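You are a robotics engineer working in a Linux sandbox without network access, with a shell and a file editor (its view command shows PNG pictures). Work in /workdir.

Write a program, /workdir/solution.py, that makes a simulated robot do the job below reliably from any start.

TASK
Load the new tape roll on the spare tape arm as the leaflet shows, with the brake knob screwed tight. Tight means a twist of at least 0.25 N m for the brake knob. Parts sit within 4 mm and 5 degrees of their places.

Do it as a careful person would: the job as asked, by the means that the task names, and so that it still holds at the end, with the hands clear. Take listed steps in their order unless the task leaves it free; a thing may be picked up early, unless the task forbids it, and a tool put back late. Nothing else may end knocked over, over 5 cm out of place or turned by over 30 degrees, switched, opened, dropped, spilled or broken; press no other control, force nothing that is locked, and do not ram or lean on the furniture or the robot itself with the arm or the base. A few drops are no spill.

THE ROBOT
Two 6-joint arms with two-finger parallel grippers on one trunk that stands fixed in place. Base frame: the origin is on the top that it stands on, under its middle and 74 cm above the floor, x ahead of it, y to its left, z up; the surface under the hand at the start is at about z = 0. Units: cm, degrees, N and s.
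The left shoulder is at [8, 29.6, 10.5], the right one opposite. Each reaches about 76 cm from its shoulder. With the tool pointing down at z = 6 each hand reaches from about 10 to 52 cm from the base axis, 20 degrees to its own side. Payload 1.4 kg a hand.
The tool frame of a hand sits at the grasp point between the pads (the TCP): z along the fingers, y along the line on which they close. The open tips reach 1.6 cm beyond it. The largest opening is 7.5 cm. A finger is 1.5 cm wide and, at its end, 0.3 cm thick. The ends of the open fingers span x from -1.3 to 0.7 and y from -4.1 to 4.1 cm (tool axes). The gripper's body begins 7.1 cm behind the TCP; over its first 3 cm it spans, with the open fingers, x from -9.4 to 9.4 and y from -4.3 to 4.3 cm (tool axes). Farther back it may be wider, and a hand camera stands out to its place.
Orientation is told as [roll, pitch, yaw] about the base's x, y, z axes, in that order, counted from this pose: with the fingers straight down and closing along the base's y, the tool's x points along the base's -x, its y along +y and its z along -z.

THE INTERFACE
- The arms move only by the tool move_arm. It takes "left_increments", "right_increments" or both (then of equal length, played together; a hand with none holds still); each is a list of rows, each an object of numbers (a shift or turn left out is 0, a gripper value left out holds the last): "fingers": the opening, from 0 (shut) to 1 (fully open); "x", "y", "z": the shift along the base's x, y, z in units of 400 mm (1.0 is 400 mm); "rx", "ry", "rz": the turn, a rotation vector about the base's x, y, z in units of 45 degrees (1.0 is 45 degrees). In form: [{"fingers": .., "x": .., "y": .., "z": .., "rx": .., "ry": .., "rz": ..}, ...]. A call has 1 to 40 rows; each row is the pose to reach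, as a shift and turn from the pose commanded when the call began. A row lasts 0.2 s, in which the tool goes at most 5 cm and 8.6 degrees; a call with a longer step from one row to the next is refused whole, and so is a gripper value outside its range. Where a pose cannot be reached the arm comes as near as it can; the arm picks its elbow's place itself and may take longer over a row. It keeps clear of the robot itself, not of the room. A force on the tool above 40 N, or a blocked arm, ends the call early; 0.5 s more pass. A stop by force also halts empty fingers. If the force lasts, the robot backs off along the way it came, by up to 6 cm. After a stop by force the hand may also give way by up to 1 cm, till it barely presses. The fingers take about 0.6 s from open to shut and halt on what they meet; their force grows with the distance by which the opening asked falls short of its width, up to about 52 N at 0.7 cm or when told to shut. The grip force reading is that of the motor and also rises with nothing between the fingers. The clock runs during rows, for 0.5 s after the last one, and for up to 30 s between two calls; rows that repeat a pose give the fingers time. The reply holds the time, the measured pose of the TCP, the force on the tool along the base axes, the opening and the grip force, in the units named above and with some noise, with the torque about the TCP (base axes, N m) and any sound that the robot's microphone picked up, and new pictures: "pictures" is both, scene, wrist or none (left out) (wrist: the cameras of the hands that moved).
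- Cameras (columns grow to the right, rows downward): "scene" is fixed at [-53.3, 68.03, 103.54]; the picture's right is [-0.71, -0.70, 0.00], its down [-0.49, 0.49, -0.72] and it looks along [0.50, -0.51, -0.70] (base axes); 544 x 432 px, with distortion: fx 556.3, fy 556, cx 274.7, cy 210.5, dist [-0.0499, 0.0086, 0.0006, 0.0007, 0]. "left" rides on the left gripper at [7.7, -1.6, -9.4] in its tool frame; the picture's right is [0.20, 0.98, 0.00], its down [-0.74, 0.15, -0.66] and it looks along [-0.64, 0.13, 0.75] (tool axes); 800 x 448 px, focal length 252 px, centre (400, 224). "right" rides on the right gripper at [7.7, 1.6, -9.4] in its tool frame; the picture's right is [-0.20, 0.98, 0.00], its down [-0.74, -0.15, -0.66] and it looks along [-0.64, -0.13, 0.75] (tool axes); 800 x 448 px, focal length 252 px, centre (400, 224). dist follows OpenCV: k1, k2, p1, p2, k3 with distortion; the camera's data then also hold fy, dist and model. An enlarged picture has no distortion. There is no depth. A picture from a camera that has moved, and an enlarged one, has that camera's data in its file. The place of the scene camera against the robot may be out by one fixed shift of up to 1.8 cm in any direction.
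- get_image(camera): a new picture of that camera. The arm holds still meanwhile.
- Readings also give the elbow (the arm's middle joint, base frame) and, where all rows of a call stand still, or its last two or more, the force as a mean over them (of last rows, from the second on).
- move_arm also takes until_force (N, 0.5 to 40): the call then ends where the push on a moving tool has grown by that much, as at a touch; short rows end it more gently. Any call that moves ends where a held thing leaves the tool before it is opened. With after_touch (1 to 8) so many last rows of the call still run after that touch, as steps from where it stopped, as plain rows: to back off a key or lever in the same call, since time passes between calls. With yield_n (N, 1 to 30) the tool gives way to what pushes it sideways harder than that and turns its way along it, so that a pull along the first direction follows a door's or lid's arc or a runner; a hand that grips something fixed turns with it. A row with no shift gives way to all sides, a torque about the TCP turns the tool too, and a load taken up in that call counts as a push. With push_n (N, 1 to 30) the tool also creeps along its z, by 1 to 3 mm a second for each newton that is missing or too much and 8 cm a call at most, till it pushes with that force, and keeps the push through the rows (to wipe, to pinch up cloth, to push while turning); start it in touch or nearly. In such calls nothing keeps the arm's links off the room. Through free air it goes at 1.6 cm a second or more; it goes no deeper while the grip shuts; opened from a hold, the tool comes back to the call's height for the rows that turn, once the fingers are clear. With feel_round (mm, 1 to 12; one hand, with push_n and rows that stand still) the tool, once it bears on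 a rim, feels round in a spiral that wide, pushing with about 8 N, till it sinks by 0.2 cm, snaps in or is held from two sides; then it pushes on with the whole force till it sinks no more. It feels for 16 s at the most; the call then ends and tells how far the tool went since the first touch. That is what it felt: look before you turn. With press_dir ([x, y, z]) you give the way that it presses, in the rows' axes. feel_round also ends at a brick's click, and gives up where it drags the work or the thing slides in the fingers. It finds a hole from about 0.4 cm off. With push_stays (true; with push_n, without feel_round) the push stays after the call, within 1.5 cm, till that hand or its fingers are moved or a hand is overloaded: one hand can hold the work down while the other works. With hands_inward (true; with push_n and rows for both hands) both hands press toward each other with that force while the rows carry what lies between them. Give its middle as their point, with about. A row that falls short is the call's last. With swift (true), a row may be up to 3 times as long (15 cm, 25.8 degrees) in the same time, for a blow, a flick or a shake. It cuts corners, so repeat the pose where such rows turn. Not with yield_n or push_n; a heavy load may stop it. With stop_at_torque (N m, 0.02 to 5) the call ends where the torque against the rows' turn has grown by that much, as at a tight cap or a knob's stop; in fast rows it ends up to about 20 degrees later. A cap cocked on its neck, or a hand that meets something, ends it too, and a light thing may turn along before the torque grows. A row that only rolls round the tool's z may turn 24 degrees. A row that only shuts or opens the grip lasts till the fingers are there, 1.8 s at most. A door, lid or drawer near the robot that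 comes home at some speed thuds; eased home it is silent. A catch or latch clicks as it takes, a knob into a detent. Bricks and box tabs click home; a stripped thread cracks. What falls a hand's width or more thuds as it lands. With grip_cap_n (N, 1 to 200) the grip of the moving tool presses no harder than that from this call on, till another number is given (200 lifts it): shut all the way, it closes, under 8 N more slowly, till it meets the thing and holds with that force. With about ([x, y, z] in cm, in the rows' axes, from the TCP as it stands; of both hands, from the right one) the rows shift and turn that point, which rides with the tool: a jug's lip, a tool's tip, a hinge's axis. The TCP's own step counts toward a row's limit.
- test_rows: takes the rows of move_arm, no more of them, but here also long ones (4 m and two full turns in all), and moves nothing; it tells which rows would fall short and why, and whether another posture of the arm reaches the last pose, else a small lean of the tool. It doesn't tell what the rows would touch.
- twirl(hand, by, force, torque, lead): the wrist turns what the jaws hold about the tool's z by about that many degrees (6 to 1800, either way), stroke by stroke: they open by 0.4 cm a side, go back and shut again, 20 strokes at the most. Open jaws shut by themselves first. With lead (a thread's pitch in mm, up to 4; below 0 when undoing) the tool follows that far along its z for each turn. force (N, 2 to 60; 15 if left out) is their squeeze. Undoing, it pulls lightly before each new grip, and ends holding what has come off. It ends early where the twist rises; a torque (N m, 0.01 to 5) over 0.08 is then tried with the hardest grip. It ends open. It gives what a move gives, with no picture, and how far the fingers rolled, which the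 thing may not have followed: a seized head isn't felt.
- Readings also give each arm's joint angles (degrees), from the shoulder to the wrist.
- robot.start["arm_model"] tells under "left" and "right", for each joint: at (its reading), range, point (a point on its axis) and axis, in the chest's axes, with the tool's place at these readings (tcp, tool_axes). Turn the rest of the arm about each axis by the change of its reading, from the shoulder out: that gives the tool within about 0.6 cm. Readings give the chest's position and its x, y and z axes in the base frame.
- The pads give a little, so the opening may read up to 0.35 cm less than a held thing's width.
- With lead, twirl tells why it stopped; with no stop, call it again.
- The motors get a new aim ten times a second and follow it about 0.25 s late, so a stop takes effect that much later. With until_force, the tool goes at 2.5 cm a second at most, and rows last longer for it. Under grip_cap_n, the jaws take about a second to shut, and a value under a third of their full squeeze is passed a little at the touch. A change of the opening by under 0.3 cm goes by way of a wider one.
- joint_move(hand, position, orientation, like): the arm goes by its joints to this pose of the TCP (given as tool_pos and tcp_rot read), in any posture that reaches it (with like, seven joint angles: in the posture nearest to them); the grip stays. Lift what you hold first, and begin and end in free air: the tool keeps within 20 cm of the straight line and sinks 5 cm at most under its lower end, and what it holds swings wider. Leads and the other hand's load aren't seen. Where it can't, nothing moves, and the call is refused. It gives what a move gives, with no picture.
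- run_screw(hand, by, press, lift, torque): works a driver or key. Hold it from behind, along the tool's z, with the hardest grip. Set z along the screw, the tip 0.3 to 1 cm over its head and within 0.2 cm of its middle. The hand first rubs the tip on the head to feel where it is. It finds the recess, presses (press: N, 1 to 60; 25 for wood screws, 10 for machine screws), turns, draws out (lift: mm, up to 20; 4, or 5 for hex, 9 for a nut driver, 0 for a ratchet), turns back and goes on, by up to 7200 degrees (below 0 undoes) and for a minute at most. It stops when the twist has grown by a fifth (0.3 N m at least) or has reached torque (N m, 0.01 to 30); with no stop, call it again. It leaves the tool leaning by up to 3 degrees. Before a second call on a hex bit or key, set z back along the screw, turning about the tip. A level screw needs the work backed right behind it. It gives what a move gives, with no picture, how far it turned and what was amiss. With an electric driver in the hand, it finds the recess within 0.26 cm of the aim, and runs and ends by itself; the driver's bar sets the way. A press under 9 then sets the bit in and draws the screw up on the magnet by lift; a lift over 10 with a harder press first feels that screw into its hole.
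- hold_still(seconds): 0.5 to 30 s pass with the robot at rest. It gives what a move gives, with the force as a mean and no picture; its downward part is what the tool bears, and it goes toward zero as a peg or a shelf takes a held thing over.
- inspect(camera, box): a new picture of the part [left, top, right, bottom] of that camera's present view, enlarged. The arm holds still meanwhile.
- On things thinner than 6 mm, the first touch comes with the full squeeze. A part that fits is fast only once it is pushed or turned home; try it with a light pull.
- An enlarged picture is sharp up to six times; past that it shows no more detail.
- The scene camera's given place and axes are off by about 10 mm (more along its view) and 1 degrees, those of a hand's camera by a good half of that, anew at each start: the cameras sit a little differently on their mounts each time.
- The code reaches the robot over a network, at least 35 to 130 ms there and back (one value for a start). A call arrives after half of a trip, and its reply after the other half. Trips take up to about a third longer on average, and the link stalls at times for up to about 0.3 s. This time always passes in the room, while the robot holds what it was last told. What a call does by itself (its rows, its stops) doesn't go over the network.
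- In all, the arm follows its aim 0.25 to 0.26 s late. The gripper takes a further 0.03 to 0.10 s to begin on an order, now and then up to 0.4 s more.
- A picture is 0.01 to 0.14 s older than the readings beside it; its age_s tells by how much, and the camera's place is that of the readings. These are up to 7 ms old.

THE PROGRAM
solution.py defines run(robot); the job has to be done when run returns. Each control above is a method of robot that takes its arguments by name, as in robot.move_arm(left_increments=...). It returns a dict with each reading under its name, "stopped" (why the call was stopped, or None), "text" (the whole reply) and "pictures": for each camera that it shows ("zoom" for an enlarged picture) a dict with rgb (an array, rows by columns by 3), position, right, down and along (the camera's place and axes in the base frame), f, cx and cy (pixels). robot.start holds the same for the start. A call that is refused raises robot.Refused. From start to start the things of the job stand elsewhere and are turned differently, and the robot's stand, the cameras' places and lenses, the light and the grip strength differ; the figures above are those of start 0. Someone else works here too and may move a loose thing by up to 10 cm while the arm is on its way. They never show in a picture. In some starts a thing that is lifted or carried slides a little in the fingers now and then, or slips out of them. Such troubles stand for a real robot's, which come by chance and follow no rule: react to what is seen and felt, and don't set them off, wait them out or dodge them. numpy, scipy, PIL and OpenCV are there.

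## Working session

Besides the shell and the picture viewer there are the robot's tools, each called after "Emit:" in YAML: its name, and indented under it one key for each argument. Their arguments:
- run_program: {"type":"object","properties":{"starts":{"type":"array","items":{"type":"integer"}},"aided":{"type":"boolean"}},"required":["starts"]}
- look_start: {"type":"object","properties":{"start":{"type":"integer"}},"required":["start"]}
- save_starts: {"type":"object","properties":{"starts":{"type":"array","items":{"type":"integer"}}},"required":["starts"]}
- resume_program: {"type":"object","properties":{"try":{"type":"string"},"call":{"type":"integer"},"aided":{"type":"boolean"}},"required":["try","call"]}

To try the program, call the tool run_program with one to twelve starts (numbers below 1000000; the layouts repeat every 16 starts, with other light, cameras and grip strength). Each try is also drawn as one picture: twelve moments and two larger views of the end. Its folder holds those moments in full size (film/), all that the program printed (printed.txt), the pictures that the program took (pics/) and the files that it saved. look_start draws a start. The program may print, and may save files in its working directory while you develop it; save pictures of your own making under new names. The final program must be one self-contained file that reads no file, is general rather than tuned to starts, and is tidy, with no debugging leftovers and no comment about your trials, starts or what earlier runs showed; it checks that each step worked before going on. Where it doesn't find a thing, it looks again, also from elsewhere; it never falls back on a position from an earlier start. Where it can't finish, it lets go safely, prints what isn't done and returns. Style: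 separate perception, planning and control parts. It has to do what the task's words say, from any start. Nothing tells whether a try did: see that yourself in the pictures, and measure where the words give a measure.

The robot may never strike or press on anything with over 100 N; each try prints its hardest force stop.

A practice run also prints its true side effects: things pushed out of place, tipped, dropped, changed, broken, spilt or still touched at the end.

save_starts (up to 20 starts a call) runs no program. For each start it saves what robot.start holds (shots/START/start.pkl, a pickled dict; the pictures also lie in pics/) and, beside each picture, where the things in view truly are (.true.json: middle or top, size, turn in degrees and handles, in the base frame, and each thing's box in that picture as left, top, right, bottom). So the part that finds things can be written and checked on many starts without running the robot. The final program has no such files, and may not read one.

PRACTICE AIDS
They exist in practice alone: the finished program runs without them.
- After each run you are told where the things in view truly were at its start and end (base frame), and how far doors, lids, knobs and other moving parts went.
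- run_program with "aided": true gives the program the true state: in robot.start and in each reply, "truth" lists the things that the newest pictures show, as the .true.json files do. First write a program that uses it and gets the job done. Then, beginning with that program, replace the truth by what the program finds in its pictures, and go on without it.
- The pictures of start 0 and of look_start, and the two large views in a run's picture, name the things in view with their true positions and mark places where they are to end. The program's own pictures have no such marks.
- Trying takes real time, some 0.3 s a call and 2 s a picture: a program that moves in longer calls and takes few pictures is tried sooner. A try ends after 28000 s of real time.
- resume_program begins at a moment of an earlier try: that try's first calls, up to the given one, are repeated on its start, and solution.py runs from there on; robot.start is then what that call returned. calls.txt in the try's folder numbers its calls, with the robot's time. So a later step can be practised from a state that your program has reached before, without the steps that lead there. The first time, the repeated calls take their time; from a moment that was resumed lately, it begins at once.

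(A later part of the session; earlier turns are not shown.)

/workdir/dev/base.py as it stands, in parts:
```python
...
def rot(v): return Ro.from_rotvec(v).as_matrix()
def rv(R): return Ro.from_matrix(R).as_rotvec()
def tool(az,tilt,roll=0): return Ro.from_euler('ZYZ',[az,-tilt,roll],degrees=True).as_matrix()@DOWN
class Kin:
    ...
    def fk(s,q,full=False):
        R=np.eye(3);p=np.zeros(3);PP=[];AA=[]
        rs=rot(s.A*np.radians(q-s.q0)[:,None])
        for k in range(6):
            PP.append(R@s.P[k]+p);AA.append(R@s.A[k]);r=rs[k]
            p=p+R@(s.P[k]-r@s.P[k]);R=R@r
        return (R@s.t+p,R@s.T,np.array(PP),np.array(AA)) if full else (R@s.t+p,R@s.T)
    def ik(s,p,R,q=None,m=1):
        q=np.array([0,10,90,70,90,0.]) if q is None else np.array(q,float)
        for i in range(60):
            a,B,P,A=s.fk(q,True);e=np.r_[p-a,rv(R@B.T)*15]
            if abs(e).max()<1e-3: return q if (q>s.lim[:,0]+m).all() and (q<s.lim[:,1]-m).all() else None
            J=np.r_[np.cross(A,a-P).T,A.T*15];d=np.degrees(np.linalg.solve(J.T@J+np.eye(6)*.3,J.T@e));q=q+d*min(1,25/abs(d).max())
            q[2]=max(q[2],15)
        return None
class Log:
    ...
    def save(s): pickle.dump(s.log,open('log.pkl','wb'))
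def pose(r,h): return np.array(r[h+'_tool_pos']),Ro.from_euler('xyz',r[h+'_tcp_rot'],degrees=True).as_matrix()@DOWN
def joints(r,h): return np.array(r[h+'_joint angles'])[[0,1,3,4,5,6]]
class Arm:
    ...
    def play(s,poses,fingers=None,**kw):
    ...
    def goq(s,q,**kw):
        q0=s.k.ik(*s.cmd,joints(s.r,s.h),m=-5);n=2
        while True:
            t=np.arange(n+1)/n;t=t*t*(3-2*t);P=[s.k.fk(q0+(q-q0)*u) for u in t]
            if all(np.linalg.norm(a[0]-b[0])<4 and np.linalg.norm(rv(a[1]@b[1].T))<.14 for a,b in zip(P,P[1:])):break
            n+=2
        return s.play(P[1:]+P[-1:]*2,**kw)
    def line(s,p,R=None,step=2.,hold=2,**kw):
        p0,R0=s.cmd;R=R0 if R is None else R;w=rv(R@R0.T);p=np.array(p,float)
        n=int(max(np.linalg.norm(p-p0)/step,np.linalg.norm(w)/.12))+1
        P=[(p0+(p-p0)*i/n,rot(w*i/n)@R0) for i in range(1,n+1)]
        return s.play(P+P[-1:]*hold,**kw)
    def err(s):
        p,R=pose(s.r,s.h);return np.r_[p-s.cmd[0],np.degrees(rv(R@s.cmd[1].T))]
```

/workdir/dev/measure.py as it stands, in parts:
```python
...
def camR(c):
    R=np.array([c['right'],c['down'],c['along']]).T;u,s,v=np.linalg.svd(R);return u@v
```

```bash
cd /workdir/dev; cat > errfit.py <<'EOF'
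from base import *
import sys
for run in sys.argv[1:]:
  out=pickle.load(open(f'../tmp/em_{run}.pkl','rb'));log=pickle.load(open(f'../runs/{run}/log.pkl','rb'));start=log[0][2]
  for h in ('left','right'):
    k=Kin(start,h);O=[o for o in out if o[0]==h and o[7]>.8]
    rows=[];prev=None
    for _,r,R,p,R0,p0,cov,_ in O:
        q=joints(r,h);t,T,P,A=k.fk(q,True)
        J=np.r_[A.T,np.cross(A,p0-P).T]*np.pi/180
        F={}
        F['off']=J,[2]*6
        F['mount']=np.block([[T*np.pi/180,0*T],[0*T,T]]),[1]*3+[.5]*3
        F['base']=np.r_[np.eye(3)[:,:2],np.cross(np.eye(3)[:2],p0-[6,P[0][1],0]).T]*np.pi/180,[1,1]
        F['shift']=np.r_[np.zeros((3,3)),np.eye(3)],[2]*3
        F['len']=np.r_[np.zeros((3,3)),np.array([P[2]-P[1],P[3]-P[2],P[4]-P[3]]).T/100],[2]*3
        ms=[(1.4,(P[1]+P[2])/2,2),(1.0,(P[2]+P[3])/2,3),(.45,(P[3]+P[4])/2,4),(.4,P[5],5),(.75,t+T@[-3,0,-9],6)]
        tau=np.array([sum(np.cross(c-P[j],[0,0,-9.81*m])@A[j]/100 for m,c,l in ms if l>j) for j in range(6)])
        sg=np.sign(q-prev)*(abs(q-prev)>1) if prev is not None else 0*q;prev=q
        F['flex']=(J*tau)[:,1:],[.3,.3,1,1,1];F['dir']=J*sg,[1]*6;F['sign']=(J*np.tanh(tau/.05))[:,1:],[1]*5
        F['gain']=J*np.radians(q-[0,0,90,80,90,0]),[1]*6
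        F['skew']=np.array([np.r_[w,np.cross(w,p0-P[j])] for j,u in ((1,A[0]),(2,P[2]-P[1]),(3,P[3]-P[2]),(4,A[3]),(5,A[4])) for w in [np.cross(A[j],u)/np.linalg.norm(u)]]).T*np.pi/180,[1]*5
        rows.append((np.r_[rv(R@R0.T),p-p0],np.linalg.cholesky(np.linalg.inv(cov/9+np.diag([3e-4]*3+[.01]*3)**2)).T,F,q))
    for name in ('off mount shift','off mount shift flex','off mount shift flex dir','off mount shift flex dir sign','off mount shift flex dir sign base','off mount shift flex dir sign len','off mount shift flex dir sign gain','off mount shift flex dir sign skew'):
        ks=name.split();fn=lambda F:np.hstack([F[k][0] for k in ks]);sig=np.concatenate([F[k][1] for k in ks])*1.
        H=np.vstack([r[1]@fn(r[2]) for r in rows]);y=np.concatenate([r[1]@r[0] for r in rows]);w=np.ones(len(y))
        for it in range(8):
            x=np.linalg.solve(H.T@(H*w[:,None])/4+np.diag(sig**-2.),H.T@(w*y)/4);e=y-H@x;w=1/(1+(e/4)**2)
        E=np.array([r[0]-fn(r[2])@x for r in rows]);E[:,:3]*=57.3
        print(run,h,name,'chi',np.sqrt(np.mean(e**2)).round(2),np.median(abs(e)).round(2),'rms',E.std(0));print('    ',*[v.round(2) for v in np.split(x,np.cumsum([len(F[k][1]) for k in ks]))])
EOF
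python3 errfit.py 005_start4 005_start15
```

```text
005_start4 left off mount shift chi 6.5 3.01 rms [0.23 0.14 0.18 0.1  0.09 0.1 ]
     [ 0.14  0.4  -0.48 -3.31  1.52  1.33] [-0.36 -0.36 -0.12  0.06 -0.17  0.09] [-1.45 -0.12 -0.19] []
005_start4 left off mount shift flex chi 5.16 2.6 rms [0.15 0.19 0.16 0.11 0.12 0.1 ]
     [ 0.15 -1.21  0.81 -4.59  1.45  1.21] [-0.42 -0.28 -0.16 -0.01 -0.18  0.19] [-1.26 -0.31  0.45] [ 0.13  0.16  0.46  0.57 -2.4 ] []
005_start4 left off mount shift flex dir chi 4.18 1.87 rms [0.15 0.19 0.09 0.11 0.11 0.1 ]
     [ 0.1  -1.08  1.   -4.51  1.35  1.09] [-0.52 -0.28 -0.19 -0.04 -0.2   0.36] [-1.35 -0.22  0.56] [ 0.13  0.08  0.55  0.43 -3.1 ] [-0.13 -0.02  0.02  0.01 -0.11 -0.04] []
005_start4 left off mount shift flex dir sign chi 4.08 1.93 rms [0.15 0.19 0.09 0.11 0.1  0.1 ]
     [ 0.06 -0.79  0.81 -3.03  1.33  1.05] [-0.53 -0.26 -0.18 -0.04 -0.21  0.3 ] [-1.36 -0.22  0.49] [ 0.12  0.06  0.45  0.26 -0.16] [-0.13 -0.02  0.02  0.01 -0.11 -0.06] [-0.2   0.2  -1.44  0.03 -0.32] []
005_start4 left off mount shift flex dir sign base chi 2.69 1.18 rms [0.12 0.14 0.09 0.1  0.06 0.06]
     [-0.03 -0.02  0.05 -2.87  0.98  1.  ] [-0.44 -0.33 -0.27  0.   -0.17  0.36] [-1.23 -0.05  0.13] [ 0.05  0.04  0.23  0.47 -0.18] [-0.14 -0.01 -0.02 -0.02 -0.1  -0.1 ] [-0.01  0.01 -0.83  0.02 -0.24] [ 0.13 -0.69] []
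005_start4 left off mount shift flex dir sign len chi 4.06 1.97 rms [0.15 0.19 0.09 0.11 0.1  0.1 ]
     [ 0.07 -0.84  0.65 -2.91  1.34  1.05] [-0.53 -0.27 -0.19 -0.04 -0.21  0.29] [-1.36 -0.22  0.49] [ 0.12  0.08  0.45  0.24 -0.15] [-0.13 -0.02  0.01  0.   -0.11 -0.06] [-0.21  0.16 -1.41  0.03 -0.32] [ 0.07 -0.1   1.32] []
005_start4 left off mount shift flex dir sign gain chi 4.02 1.96 rms [0.15 0.19 0.08 0.11 0.1  0.1 ]
     [ 0.1  -0.76  0.4  -3.03  1.35  1.05] [-0.52 -0.28 -0.18 -0.04 -0.2   0.22] [-1.39 -0.21  0.41] [ 0.13  0.14  0.33  0.25 -0.19] [-0.12 -0.02  0.02  0.01 -0.11 -0.06] [-0.19  0.1  -1.4   0.03 -0.19] [-0.05 -0.22 -0.09 -0.06  0.08  0.08] []
005_start4 left off mount shift flex dir sign skew chi 3.82 1.8 rms [0.16 0.2  0.09 0.11 0.11 0.1 ]
     [ 0.01 -0.76  0.45 -3.13  1.11  1.06] [-0.48 -0.23 -0.18 -0.07 -0.19  0.23] [-1.3  -0.15  0.39] [ 0.12  0.13  0.38  0.2  -0.26] [-0.13 -0.03  0.03  0.01 -0.1  -0.08] [-0.19  0.11 -1.2   0.02 -0.33] [-0.36 -0.03 -0.18 -0.13 -0.09] []
005_start4 right off mount shift chi 4.61 2.72 rms [0.12 0.14 0.16 0.12 0.07 0.12]
     [-0.46  0.48 -0.65  2.79 -1.63 -2.13] [ 0.79  0.33 -0.74  0.19  0.16 -0.57] [ 0.85 -0.04 -0.7 ] []
005_start4 right off mount shift flex chi 4.16 2.52 rms [0.13 0.2  0.14 0.13 0.09 0.13]
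     [-0.46 -0.83  1.87  1.44 -1.68 -2.09] [ 0.79  0.52 -0.79  0.08  0.18 -0.5 ] [ 0.95 -0.   -0.19] [ 0.1  -0.14  0.54  0.43  1.58] []
005_start4 right off mount shift flex dir chi 3.78 1.87 rms [0.11 0.19 0.11 0.14 0.09 0.13]
     [-0.5  -0.7   1.01  1.6  -1.74 -2.12] [ 0.83  0.44 -0.75  0.06  0.18 -0.3 ] [ 0.88 -0.07 -0.09] [ 0.11 -0.03  0.6   0.41  0.41] [-0.11 -0.06 -0.    0.01 -0.07 -0.05] []
005_start4 right off mount shift flex dir sign chi 3.77 1.93 rms [0.11 0.19 0.11 0.14 0.09 0.13]
     [-0.5  -0.56  0.85  1.26 -1.73 -2.12] [ 0.83  0.44 -0.75  0.06  0.18 -0.3 ] [ 0.88 -0.07 -0.1 ] [ 0.11 -0.04  0.59  0.38  0.29] [-0.11 -0.07 -0.    0.01 -0.07 -0.05] [-0.14  0.21  0.35  0.01  0.01] []
005_start4 right off mount shift flex dir sign base chi 2.26 1.08 rms [0.09 0.13 0.1  0.07 0.06 0.09]
     [-0.59  0.07  0.28  1.38 -1.99 -2.15] [ 0.76  0.37 -0.69  0.12  0.13 -0.3 ] [ 0.97 -0.16 -0.48] [ 0.05 -0.1   0.22  0.48  0.35] [-0.12 -0.06 -0.04 -0.04 -0.07 -0.03] [0.02 0.07 1.08 0.02 0.11] [-0.22 -0.66] []
005_start4 right off mount shift flex dir sign len chi 3.67 1.83 rms [0.1  0.17 0.11 0.15 0.08 0.12]
     [-0.51 -0.04 -0.11  1.23 -1.73 -2.12] [ 0.84  0.44 -0.77  0.06  0.18 -0.32] [ 0.88 -0.06 -0.03] [0.09 0.06 0.63 0.25 0.29] [-0.12 -0.08  0.02  0.02 -0.08 -0.05] [-0.01 -0.03  0.42  0.02 -0.03] [-0.3  -1.06 -0.26] []
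005_start4 right off mount shift flex dir sign gain chi 3.7 1.8 rms [0.11 0.2  0.11 0.14 0.07 0.12]
     [-0.59 -0.   -0.66  1.55 -1.74 -2.16] [ 0.86  0.42 -0.79  0.1   0.18 -0.36] [ 0.85 -0.03 -0.28] [-0.    0.23  0.42  0.32  0.16] [-0.11 -0.06  0.03 -0.01 -0.08 -0.04] [-0.   -0.17  0.44  0.01  0.23] [ 0.02  0.62 -0.36  0.28  0.02  0.1 ] []
005_start4 right off mount shift flex dir sign skew chi 3.28 1.5 rms [0.11 0.18 0.1  0.16 0.07 0.12]
     [-0.54 -0.09  0.62  1.35 -1.89 -2.22] [ 0.81  0.3  -0.75  0.12  0.13 -0.51] [ 0.92 -0.16 -0.32] [ 0.08 -0.07  0.36 -0.09  0.27] [-0.11 -0.08  0.   -0.   -0.07 -0.04] [-0.02  0.15  0.8  -0.01  0.23] [-0.34  0.09 -0.23  0.35 -0.39] []
005_start15 left off mount shift chi 6.52 2.58 rms [0.24 0.23 0.17 0.13 0.1  0.14]
     [-0.49  0.9  -1.12 -3.62 -1.21 -2.07] [ 0.2  -0.15 -0.04  0.62  0.5  -0.28] [-2.08 -0.34 -0.28] []
005_start15 left off mount shift flex chi 6.18 2.41 rms [0.17 0.24 0.17 0.11 0.07 0.13]
     [-0.67 -0.11 -0.64 -4.09 -1.37 -2.24] [ 0.07  0.02 -0.02  0.54  0.45 -0.07] [-2.02 -0.42  0.09] [ 0.09  0.08  0.23  0.82 -1.08] []
005_start15 left off mount shift flex dir chi 5.39 1.7 rms [0.15 0.22 0.1  0.12 0.08 0.12]
     [-0.71  0.04 -1.03 -3.91 -1.43 -2.24] [ 0.05 -0.07 -0.03  0.56  0.46  0.04] [-2.08 -0.36  0.15] [ 0.1   0.1   0.15  0.51 -0.96] [-0.15 -0.09  0.   -0.   -0.11 -0.04] []
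005_start15 left off mount shift flex dir sign chi 5.41 1.77 rms [0.15 0.22 0.1  0.12 0.08 0.12]
     [-0.72  0.07 -0.92 -3.65 -1.44 -2.27] [ 0.06 -0.06 -0.04  0.56  0.46  0.05] [-2.09 -0.36  0.13] [ 0.1   0.11  0.1   0.38 -0.21] [-0.14 -0.09  0.   -0.01 -0.11 -0.05] [ 0.02 -0.23 -0.18  0.04 -0.09] []
005_start15 left off mount shift flex dir sign base chi 4.03 1.45 rms [0.18 0.16 0.08 0.11 0.05 0.09]
     [-0.83  0.3  -0.78 -3.29 -1.89 -2.13] [ 0.06 -0.03  0.05  0.57  0.5   0.09] [-1.96 -0.07 -0.  ] [ 0.03 -0.03  0.36  0.59 -0.06] [-0.16 -0.02  0.04 -0.02 -0.11 -0.08] [ 0.07 -0.19 -0.45  0.03 -0.07] [ 0.54 -0.36] []
005_start15 left off mount shift flex dir sign len chi 5.41 1.7 rms [0.15 0.22 0.11 0.11 0.09 0.12]
     [-0.7  -0.1  -0.6  -3.61 -1.43 -2.24] [ 0.07 -0.08 -0.04  0.57  0.47  0.03] [-2.09 -0.35  0.09] [ 0.1   0.06  0.09  0.44 -0.21] [-0.15 -0.08  0.   -0.02 -0.11 -0.05] [-0.03 -0.15 -0.14  0.04 -0.07] [0.   0.43 0.41] []
005_start15 left off mount shift flex dir sign gain chi 5.37 1.68 rms [0.14 0.22 0.08 0.13 0.07 0.12]
     [-0.52 -0.07 -0.72 -3.71 -1.41 -2.23] [ 0.08 -0.1  -0.03  0.54  0.46  0.11] [-2.13 -0.31  0.27] [ 0.14  0.1   0.2  -0.41 -0.09] [-0.12 -0.09  0.    0.   -0.11 -0.04] [-0.02 -0.18 -0.37  0.05 -0.1 ] [-0.2  -0.29  0.06 -0.1  -0.6  -0.  ] []
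005_start15 left off mount shift flex dir sign skew chi 4.52 1.61 rms [0.16 0.22 0.08 0.14 0.07 0.13]
     [-0.88  0.03 -0.54 -4.01 -1.95 -2.29] [ 0.08  0.06 -0.03  0.53  0.47  0.11] [-2.02 -0.18  0.18] [ 0.1   0.02  0.31  0.52 -0.17] [-0.15 -0.07  0.03 -0.02 -0.1  -0.1 ] [ 0.01 -0.13 -0.19  0.05 -0.26] [-0.55 -0.01  0.01  0.04  0.19] []
005_start15 right off mount shift chi 4.6 2.13 rms [0.23 0.09 0.15 0.1  0.1  0.09]
     [-0.13  0.14 -0.6  -1.65 -1.04 -0.07] [ 0.16  0.36 -0.04 -0.27  0.04 -0.84] [-0.88 -0.22 -0.62] []
005_start15 right off mount shift flex chi 4.06 2.5 rms [0.19 0.15 0.15 0.11 0.12 0.09]
     [-0.11 -0.66  0.98 -2.37 -1.07 -0.05] [ 0.19  0.45 -0.05 -0.31  0.07 -0.82] [-0.79 -0.19 -0.32] [ 0.07 -0.09  0.22  0.18  0.19] []
005_start15 right off mount shift flex dir chi 3.5 1.53 rms [0.18 0.14 0.1  0.11 0.09 0.09]
     [-0.13 -0.62  0.29 -2.7  -1.04 -0.03] [ 0.19  0.35 -0.08 -0.35  0.03 -0.75] [-0.91 -0.23 -0.13] [ 0.08  0.08  0.32 -0.19 -0.24] [-0.11 -0.04  0.01  0.04 -0.13 -0.07] []
005_start15 right off mount shift flex dir sign chi 3.48 1.6 rms [0.18 0.14 0.1  0.11 0.09 0.09]
     [-0.13 -0.51  0.31 -1.92 -1.04 -0.03] [ 0.19  0.35 -0.08 -0.36  0.03 -0.76] [-0.91 -0.23 -0.12] [ 0.08  0.07  0.33 -0.21  0.08] [-0.11 -0.04  0.01  0.05 -0.13 -0.08] [-0.13  0.08 -0.83  0.01 -0.03] []
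005_start15 right off mount shift flex dir sign base chi 2.32 1.04 rms [0.09 0.09 0.1  0.07 0.05 0.07]
     [-0.2   0.19 -0.44 -1.5  -1.27 -0.02] [ 0.14  0.4  -0.06 -0.35 -0.01 -0.59] [-0.8  -0.29 -0.37] [ 0.04  0.05  0.12  0.32 -0.05] [-0.12 -0.03 -0.01 -0.01 -0.11 -0.07] [ 0.05 -0.11 -0.37  0.02  0.02] [ 0.08 -0.67] []
005_start15 right off mount shift flex dir sign len chi 3.49 1.69 rms [0.18 0.14 0.1  0.11 0.09 0.09]
     [-0.14 -0.42 -0.03 -1.84 -1.04 -0.04] [ 0.18  0.35 -0.08 -0.35  0.03 -0.77] [-0.91 -0.22 -0.09] [ 0.08  0.11  0.37 -0.24  0.08] [-0.11 -0.05  0.02  0.04 -0.12 -0.08] [-0.1  -0.01 -0.81  0.01 -0.04] [-0.22 -0.29  0.28] []
005_start15 right off mount shift flex dir sign gain chi 3.39 1.69 rms [0.18 0.16 0.11 0.13 0.1  0.09]
     [-0.28 -0.54 -0.28 -1.81 -1.08 -0.05] [ 0.22  0.37 -0.08 -0.33  0.04 -0.93] [-0.85 -0.17 -0.32] [ 0.08  0.2   0.2   0.5  -0.04] [-0.12 -0.05  0.04  0.03 -0.12 -0.08] [-0.14 -0.07 -0.8   0.01  0.05] [ 0.14 -0.12 -0.26  0.26  0.6   0.03] []
005_start15 right off mount shift flex dir sign skew chi 3.01 1.84 rms [0.19 0.16 0.1  0.13 0.1  0.09]
     [ 0.05 -0.4   0.45 -1.6  -0.81 -0.18] [ 0.24  0.34 -0.08 -0.35  0.02 -0.91] [-0.83 -0.25 -0.26] [ 0.08  0.02  0.25 -0.36  0.04] [-0.09 -0.05  0.02  0.04 -0.11 -0.09] [-0.1   0.11 -0.79 -0.    0.12] [ 0.04  0.17  0.13  0.17 -0.33] []
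```

```bash
cd /workdir/dev; python3 - <<'EOF'
s=open('errfit.py').read()
s=s.replace("        J=np.r_[A.T","        if ALT: tt,TT=pose(r,h);p0=tt+TT@[7.72,1.65*(1 if h=='right' else -1),-9.35]\n        J=np.r_[A.T").replace("import sys","import sys,os;ALT=int(os.environ['ALT'])")
i=s.index("for name in (");j=s.index("):",i)
s=s[:i]+"for name in ('off mount shift base flex dir',"+s[j:]
open('errfit2.py','w').write(s)
EOF
ALT=0 python3 errfit2.py 005_start4 005_start15; ALT=1 python3 errfit2.py 005_start4 005_start15; python3 - <<'EOF'
from base import *
from measure import camR
for h in ('left','right'):
  X=[];Y=[]
  for i in range(16):
    s=pickle.load(open(f'../shots/{i}/start.pkl','rb'));c=s['pictures'][h];t,T=pose(s,h);X.append(T.T@(c['position']-t));Y.append(np.degrees(rv(T.T@camR(c))))
  print(np.mean(X,0),np.std(X,0),np.mean(Y,0),np.std(Y,0),rot(np.radians(np.mean(Y,0))).round(4).tolist())
EOF
```

```text
005_start4 left off mount shift base flex dir chi 2.77 1.22 rms [0.12 0.13 0.09 0.1  0.06 0.06]
     [-0.02 -0.02  0.2  -3.7   0.98  1.01] [-0.44 -0.34 -0.28  0.01 -0.17  0.4 ] [-1.22 -0.05  0.17] [ 0.11 -0.72] [ 0.05  0.01  0.27  0.59 -2.16] [-0.15 -0.01 -0.02 -0.02 -0.1  -0.08] []
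005_start4 right off mount shift base flex dir chi 2.3 1.08 rms [0.09 0.13 0.1  0.07 0.06 0.09]
     [-0.59  0.03  0.4   2.4  -1.99 -2.16] [ 0.77  0.38 -0.7   0.12  0.13 -0.31] [ 0.97 -0.16 -0.47] [-0.23 -0.65] [ 0.05 -0.1   0.23  0.52  1.23] [-0.12 -0.06 -0.04 -0.04 -0.07 -0.04] []
005_start15 left off mount shift base flex dir chi 4.07 1.51 rms [0.18 0.16 0.09 0.11 0.05 0.09]
     [-0.82  0.39 -1.01 -3.73 -1.89 -2.11] [ 0.06 -0.03  0.06  0.57  0.5   0.1 ] [-1.96 -0.07  0.01] [ 0.54 -0.38] [ 0.03 -0.02  0.38  0.69 -0.63] [-0.16 -0.02  0.04 -0.02 -0.11 -0.07] []
005_start15 right off mount shift base flex dir chi 2.33 1.01 rms [0.09 0.09 0.1  0.07 0.05 0.07]
     [-0.2   0.23 -0.56 -1.85 -1.28 -0.02] [ 0.15  0.4  -0.06 -0.35 -0.01 -0.58] [-0.8  -0.3  -0.37] [ 0.07 -0.66] [0.04 0.05 0.12 0.41 0.11] [-0.12 -0.04 -0.01 -0.01 -0.11 -0.07] []
005_start4 left off mount shift base flex dir chi 2.72 1.18 rms [0.12 0.13 0.09 0.1  0.06 0.06]
     [-0.01 -0.11  0.33 -3.84  0.99  1.04] [-0.42 -0.35 -0.25  0.03 -0.11  0.41] [-1.31 -0.1   0.21] [ 0.12 -0.72] [ 0.05  0.02  0.3   0.56 -2.09] [-0.15 -0.01 -0.01 -0.03 -0.1  -0.08] []
005_start4 right off mount shift base flex dir chi 2.22 1.02 rms [0.09 0.13 0.1  0.07 0.06 0.1 ]
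     [-0.57 -0.03  0.65  2.2  -1.96 -2.2 ] [ 0.77  0.37 -0.65  0.15  0.1  -0.33] [ 1.03 -0.1  -0.35] [-0.22 -0.64] [ 0.06 -0.1   0.26  0.49  0.89] [-0.11 -0.06 -0.03 -0.05 -0.06 -0.04] []
005_start15 left off mount shift base flex dir chi 4.11 1.35 rms [0.18 0.16 0.09 0.11 0.05 0.09]
     [-0.82  0.43 -1.08 -3.72 -1.9  -2.15] [ 0.07 -0.06  0.02  0.6   0.54  0.12] [-1.93  0.02 -0.01] [ 0.53 -0.42] [ 0.03 -0.    0.37  0.67 -0.49] [-0.16 -0.01  0.03 -0.02 -0.1  -0.07] []
005_start15 right off mount shift base flex dir chi 2.36 0.98 rms [0.09 0.09 0.1  0.08 0.05 0.07]
     [-0.21  0.29 -0.46 -1.74 -1.31 -0.07] [ 0.14  0.41 -0.01 -0.33 -0.05 -0.57] [-0.77 -0.38 -0.35] [ 0.05 -0.69] [ 0.03  0.01  0.08  0.46 -0.  ] [-0.12 -0.03 -0.03 -0.02 -0.1  -0.07] []
[ 7.723 -1.609 -9.305] [0.089 0.072 0.06 ] [-34.328 -27.931  74.702] [0.042 0.076 0.047] [[0.203, -0.7389, -0.6425], [0.9792, 0.1531, 0.1333], [-0.0001, -0.6562, 0.7546]]
[ 7.758  1.601 -9.413] [0.056 0.062 0.022] [-29.472 -36.212  96.829] [0.062 0.063 0.061] [[-0.2029, -0.7389, -0.6425], [0.9792, -0.1531, -0.1332], [0.0001, -0.6561, 0.7546]]
```

```bash
cd /workdir; cat > solution.py <<'EOF'
import sys;sys.path.insert(0,'/workdir/dev')
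from base import *
def run(robot):
    robot=Log(robot)
    try: go(robot)
    finally: robot.save()
def go(robot):
    A={h:Arm(robot,h) for h in ('left','right')}
    park=np.array([-20,-25,85,80,90,0.])
    for h,a in A.items():
        a.line(a.cmd[0]+[-6,0,8],tool(0,15));a.goq(park)
    a=A['right'];q0=np.array([50,8,78,76,90,0.]);a.goq(q0)
    for j in range(6):
        out=[]
        for d in [.3,.6,.9,1.2,1.5,1.8,2.1,2.4,2.1,1.8,1.5,1.2,.9,.6,.3,0,-.3,-.6,-.9,-1.2,0]:
            q=q0.copy();q[j]+=d;a.play([a.k.fk(q)])
            m=a.k.ik(*pose(a.r,'right'),q);out.append((d,round(m[j]-q0[j],2)))
        print(j,' '.join(f'{d}:{m}' for d,m in out),m-q0)
    for s in (1,1,3,10):
        r=robot.hold_still(seconds=s);print(r['time_s'],pose(r,'right')[0],joints(r,'right'),r['right_mean force'])
    for j in range(6):
        out=[]
        for d in (4,-4,4,0,-4,0):
            q=q0.copy();q[j]+=d;a.play([a.k.fk(q)]);m=a.k.ik(*pose(a.r,'right'),q)
            r=robot.hold_still(seconds=1);m2=a.k.ik(*pose(r,'right'),q);out.append(f'{d}:{m[j]-q[j]:.2f},{m2[j]-q[j]:.2f}')
        print(j,*out)
    for A0 in (2.0,1.6,1.6,1.6):
        a.play([a.k.fk(q0+rng) for rng in np.repeat([A0*(-1)**i*(1-i/10)*np.array([.5,1,1,.7,.7,.7]) for i in range(11)],2,0)]);print('dither',a.k.ik(*pose(a.r,'right'),q0)-q0,a.err())
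        a.goq(q0+np.random.uniform(-4,4,6))
    a.goq(np.array([0,-5,68,83,52,112.]))
    for f in (1,.5,.2,0):
        a.play([a.cmd]*4,fingers=f,pictures='wrist');print(a.r['right_finger_gap'],a.r['right_grip_force'])
        r=robot.inspect(camera='right',box=[280,140,520,274])
        print({k:(v if k!='rgb' else v.shape) for k,v in r['pictures']['zoom'].items()},r['text'])
    r=robot.inspect(camera='right',box=[300,140,400,274]);print({k:(v if k!='rgb' else v.shape) for k,v in r['pictures']['zoom'].items()},r['text'])
    r=robot.inspect(camera='right',box=[-30,-20,100,50]);print({k:(v if k!='rgb' else v.shape) for k,v in r['pictures']['zoom'].items()},r['text'])
EOF
```

```text
(no output)
```

Emit:
run_program:
  starts: [4]

```text
start 4: the program crashed; ended at 222 s after 208 calls; force stops 0; side effects: none; picture: runs/006_start4/film.png
truly, at the start (base frame, cm): ribbed roll hub middle [33.3, 15.6, 3.3], turned 15.0 degrees; new sealer tape roll middle [34.4, 36.2, 2.4], turned 37.0 degrees; keeper disc middle [18.8, -18.5, 1.0], turned -4.0 degrees; brake knob middle [27.7, -6.9, 1.2], turned -25.0 degrees; leaflet middle [62.5, 18.9, 13.3], turned -93.0 degrees
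truly, at the end (base frame, cm): ribbed roll hub middle [33.3, 15.6, 3.3], turned 15.0 degrees; new sealer tape roll middle [34.4, 36.2, 2.4], turned 37.0 degrees; keeper disc middle [18.8, -18.5, 1.0], turned -4.0 degrees; brake knob middle [27.7, -6.9, 1.2], turned -25.0 degrees; leaflet middle [62.5, 18.9, 13.3], turned -93.0 degrees
3 -0.01 -0.   -0.29  0.11  0.03]
4 0.3:-0.0 0.6:0.32 0.9:0.49 1.2:0.62 1.5:1.32 1.8:1.32 2.1:1.28 2.4:1.87 2.1:1.79 1.8:1.88 1.5:1.6 1.2:1.6 0.9:1.49 0.6:0.68 0.3:0.68 0:0.73 -0.3:-0.14 -0.6:-0.15 -0.9:-0.14 -1.2:-0.84 0:-0.43 [ 0.01  0.04 -0.05  0.12 -0.43 -0.08]
5 0.3:-0.1 0.6:0.41 0.9:0.47 1.2:0.47 1.5:0.85 1.8:1.46 2.1:1.46 2.4:2.04 2.1:2.0 1.8:2.01 1.5:1.95 1.2:1.61 0.9:1.41 0.6:1.1 0.3:0.97 0:0.38 -0.3:0.19 -0.6:-0.01 -0.9:-0.34 -1.2:-0.55 0:-0.35 [ 0.03  0.05 -0.03  0.07 -0.42 -0.35]
118.8 [27.08 -4.71 20.11] [50.   8.  78.  76.1 89.6 -0.3] [-0.37, -0.72, -1.11]
120.4 [27.08 -4.71 20.12] [50.   8.  78.  76.1 89.6 -0.3] [-0.51, -0.62, -1.11]
124.0 [27.08 -4.7  20.13] [50.   8.  77.9 76.1 89.6 -0.3] [-0.37, -0.83, -1.07]
134.6 [27.09 -4.69 20.15] [50.1  8.1 77.9 76.1 89.6 -0.3] [-0.44, -0.6, -0.9]
0 4:-0.39,-0.26 -4:0.46,0.36 4:0.34,0.32 0:0.35,0.34 -4:0.46,0.47 0:0.12,0.14
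1 4:0.07,0.08 -4:0.65,0.65 4:0.56,0.57 0:0.87,0.85 -4:0.33,0.34 0:-0.96,-0.98
2 4:-0.82,-0.76 -4:-0.32,-0.40 4:-0.57,-0.54 0:0.64,0.62 -4:0.16,0.20 0:-0.52,-0.57
3 4:-0.66,-0.66 -4:0.54,0.52 4:-0.66,-0.55 0:0.68,0.70 -4:0.62,0.59 0:-0.21,-0.21
4 4:-0.34,-0.34 -4:0.41,0.22 4:-0.75,-0.87 0:0.32,0.22 -4:0.45,0.45 0:-0.58,-0.58
5 4:-0.59,-0.54 -4:-0.02,0.07 4:-0.42,-0.50 0:0.02,0.11 -4:0.32,0.32 0:-0.10,-0.24
Traceback (most recent call last):
  File "solution.py", line 5, in run
    try: go(robot)
         ~~^^^^^^^
  File "solution.py", line 28, in go
    a.play([a.k.fk(q0+rng) for rng in np.repeat([A0*(-1)**i*(1-i/10)*np.array([.5,1,1,.7,.7,.7]) for i in range(11)],2,0)]);print('dither',a.k.ik(*pose(a.r,'right'),q0)-q0,a.err())
    ~~~~~~^^^^^^^^^^^^^^^^^^^^^^^^^^^^^^^^^^^^^^^^^^^^^^^^^^^^^^^^^^^^^^^^^^^^^^^^^^^^^^^^^^^^^^^^^^^^^^^^^^^^^^^^^^^^^^^^^
  File "/workdir/dev/base.py", line 49, in play
    s.r=s.robot.move_arm(**{s.h+'_increments':rows},**kw);s.cmd=(p,R)
        ~~~~~~~~~~~~~~~~^^^^^^^^^^^^^^^^^^^^^^^^^^^^^^^^^
  File "/workdir/dev/base.py", line 33, in f
    r=getattr(s.r,n)(**k);s.log.append((n,k,r));return r
Refused: row 3 steps farther than a row can; nothing moved
```

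```bash
cd /workdir; cat runs/006_start4/printed.txt
```

```text
0 0.3:-0.07 0.6:0.46 0.9:0.54 1.2:0.74 1.5:1.09 1.8:1.52 2.1:1.7 2.4:1.92 2.1:1.98 1.8:1.89 1.5:1.68 1.2:1.6 0.9:1.33 0.6:1.01 0.3:0.72 0:0.28 -0.3:-0.18 -0.6:-0.45 -0.9:-0.7 -1.2:-1.18 0:-0.39 [-0.39 -0.2   0.14  0.06 -0.03 -0.09]
1 0.3:-0.22 0.6:-0.12 0.9:0.03 1.2:1.01 1.5:0.91 1.8:1.31 2.1:1.72 2.4:1.99 2.1:1.97 1.8:1.88 1.5:1.88 1.2:1.83 0.9:1.83 0.6:1.36 0.3:1.47 0:1.01 -0.3:0.38 -0.6:0.36 -0.9:-0.32 -1.2:-0.32 0:-0.32 [ 0.09 -0.32  0.12 -0.1   0.12  0.08]
2 0.3:0.17 0.6:0.31 0.9:0.32 1.2:1.07 1.5:1.21 1.8:1.64 2.1:2.23 2.4:2.34 2.1:2.31 1.8:2.33 1.5:2.0 1.2:1.51 0.9:0.87 0.6:0.56 0.3:0.51 0:0.16 -0.3:0.02 -0.6:-0.71 -0.9:-0.77 -1.2:-0.86 0:-0.37 [ 0.09 -0.01 -0.37  0.09  0.13  0.09]
3 0.3:0.22 0.6:0.28 0.9:0.41 1.2:0.51 1.5:0.66 1.8:1.2 2.1:1.66 2.4:2.09 2.1:2.12 1.8:2.12 1.5:2.06 1.2:2.06 0.9:1.24 0.6:1.24 0.3:1.22 0:0.25 -0.3:0.13 -0.6:0.24 -0.9:-0.34 -1.2:-0.34 0:-0.29 [ 0.03 -0.01 -0.   -0.29  0.11  0.03]
4 0.3:-0.0 0.6:0.32 0.9:0.49 1.2:0.62 1.5:1.32 1.8:1.32 2.1:1.28 2.4:1.87 2.1:1.79 1.8:1.88 1.5:1.6 1.2:1.6 0.9:1.49 0.6:0.68 0.3:0.68 0:0.73 -0.3:-0.14 -0.6:-0.15 -0.9:-0.14 -1.2:-0.84 0:-0.43 [ 0.01  0.04 -0.05  0.12 -0.43 -0.08]
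5 0.3:-0.1 0.6:0.41 0.9:0.47 1.2:0.47 1.5:0.85 1.8:1.46 2.1:1.46 2.4:2.04 2.1:2.0 1.8:2.01 1.5:1.95 1.2:1.61 0.9:1.41 0.6:1.1 0.3:0.97 0:0.38 -0.3:0.19 -0.6:-0.01 -0.9:-0.34 -1.2:-0.55 0:-0.35 [ 0.03  0.05 -0.03  0.07 -0.42 -0.35]
118.8 [27.08 -4.71 20.11] [50.   8.  78.  76.1 89.6 -0.3] [-0.37, -0.72, -1.11]
120.4 [27.08 -4.71 20.12] [50.   8.  78.  76.1 89.6 -0.3] [-0.51, -0.62, -1.11]
124.0 [27.08 -4.7  20.13] [50.   8.  77.9 76.1 89.6 -0.3] [-0.37, -0.83, -1.07]
134.6 [27.09 -4.69 20.15] [50.1  8.1 77.9 76.1 89.6 -0.3] [-0.44, -0.6, -0.9]
0 4:-0.39,-0.26 -4:0.46,0.36 4:0.34,0.32 0:0.35,0.34 -4:0.46,0.47 0:0.12,0.14
1 4:0.07,0.08 -4:0.65,0.65 4:0.56,0.57 0:0.87,0.85 -4:0.33,0.34 0:-0.96,-0.98
2 4:-0.82,-0.76 -4:-0.32,-0.40 4:-0.57,-0.54 0:0.64,0.62 -4:0.16,0.20 0:-0.52,-0.57
3 4:-0.66,-0.66 -4:0.54,0.52 4:-0.66,-0.55 0:0.68,0.70 -4:0.62,0.59 0:-0.21,-0.21
4 4:-0.34,-0.34 -4:0.41,0.22 4:-0.75,-0.87 0:0.32,0.22 -4:0.45,0.45 0:-0.58,-0.58
5 4:-0.59,-0.54 -4:-0.02,0.07 4:-0.42,-0.50 0:0.02,0.11 -4:0.32,0.32 0:-0.10,-0.24
Traceback (most recent call last):
  File "solution.py", line 5, in run
    try: go(robot)
         ~~^^^^^^^
  File "solution.py", line 28, in go
    a.play([a.k.fk(q0+rng) for rng in np.repeat([A0*(-1)**i*(1-i/10)*np.array([.5,1,1,.7,.7,.7]) for i in range(11)],2,0)]);print('dither',a.k.ik(*pose(a.r,'right'),q0)-q0,a.err())
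    ~~~~~~^^^^^^^^^^^^^^^^^^^^^^^^^^^^^^^^^^^^^^^^^^^^^^^^^^^^^^^^^^^^^^^^^^^^^^^^^^^^^^^^^^^^^^^^^^^^^^^^^^^^^^^^^^^^^^^^^
  File "/workdir/dev/base.py", line 49, in play
    s.r=s.robot.move_arm(**{s.h+'_increments':rows},**kw);s.cmd=(p,R)
        ~~~~~~~~~~~~~~~~^^^^^^^^^^^^^^^^^^^^^^^^^^^^^^^^^
  File "/workdir/dev/base.py", line 33, in f
    r=getattr(s.r,n)(**k);s.log.append((n,k,r));return r
Refused: row 3 steps farther than a row can; nothing moved
```

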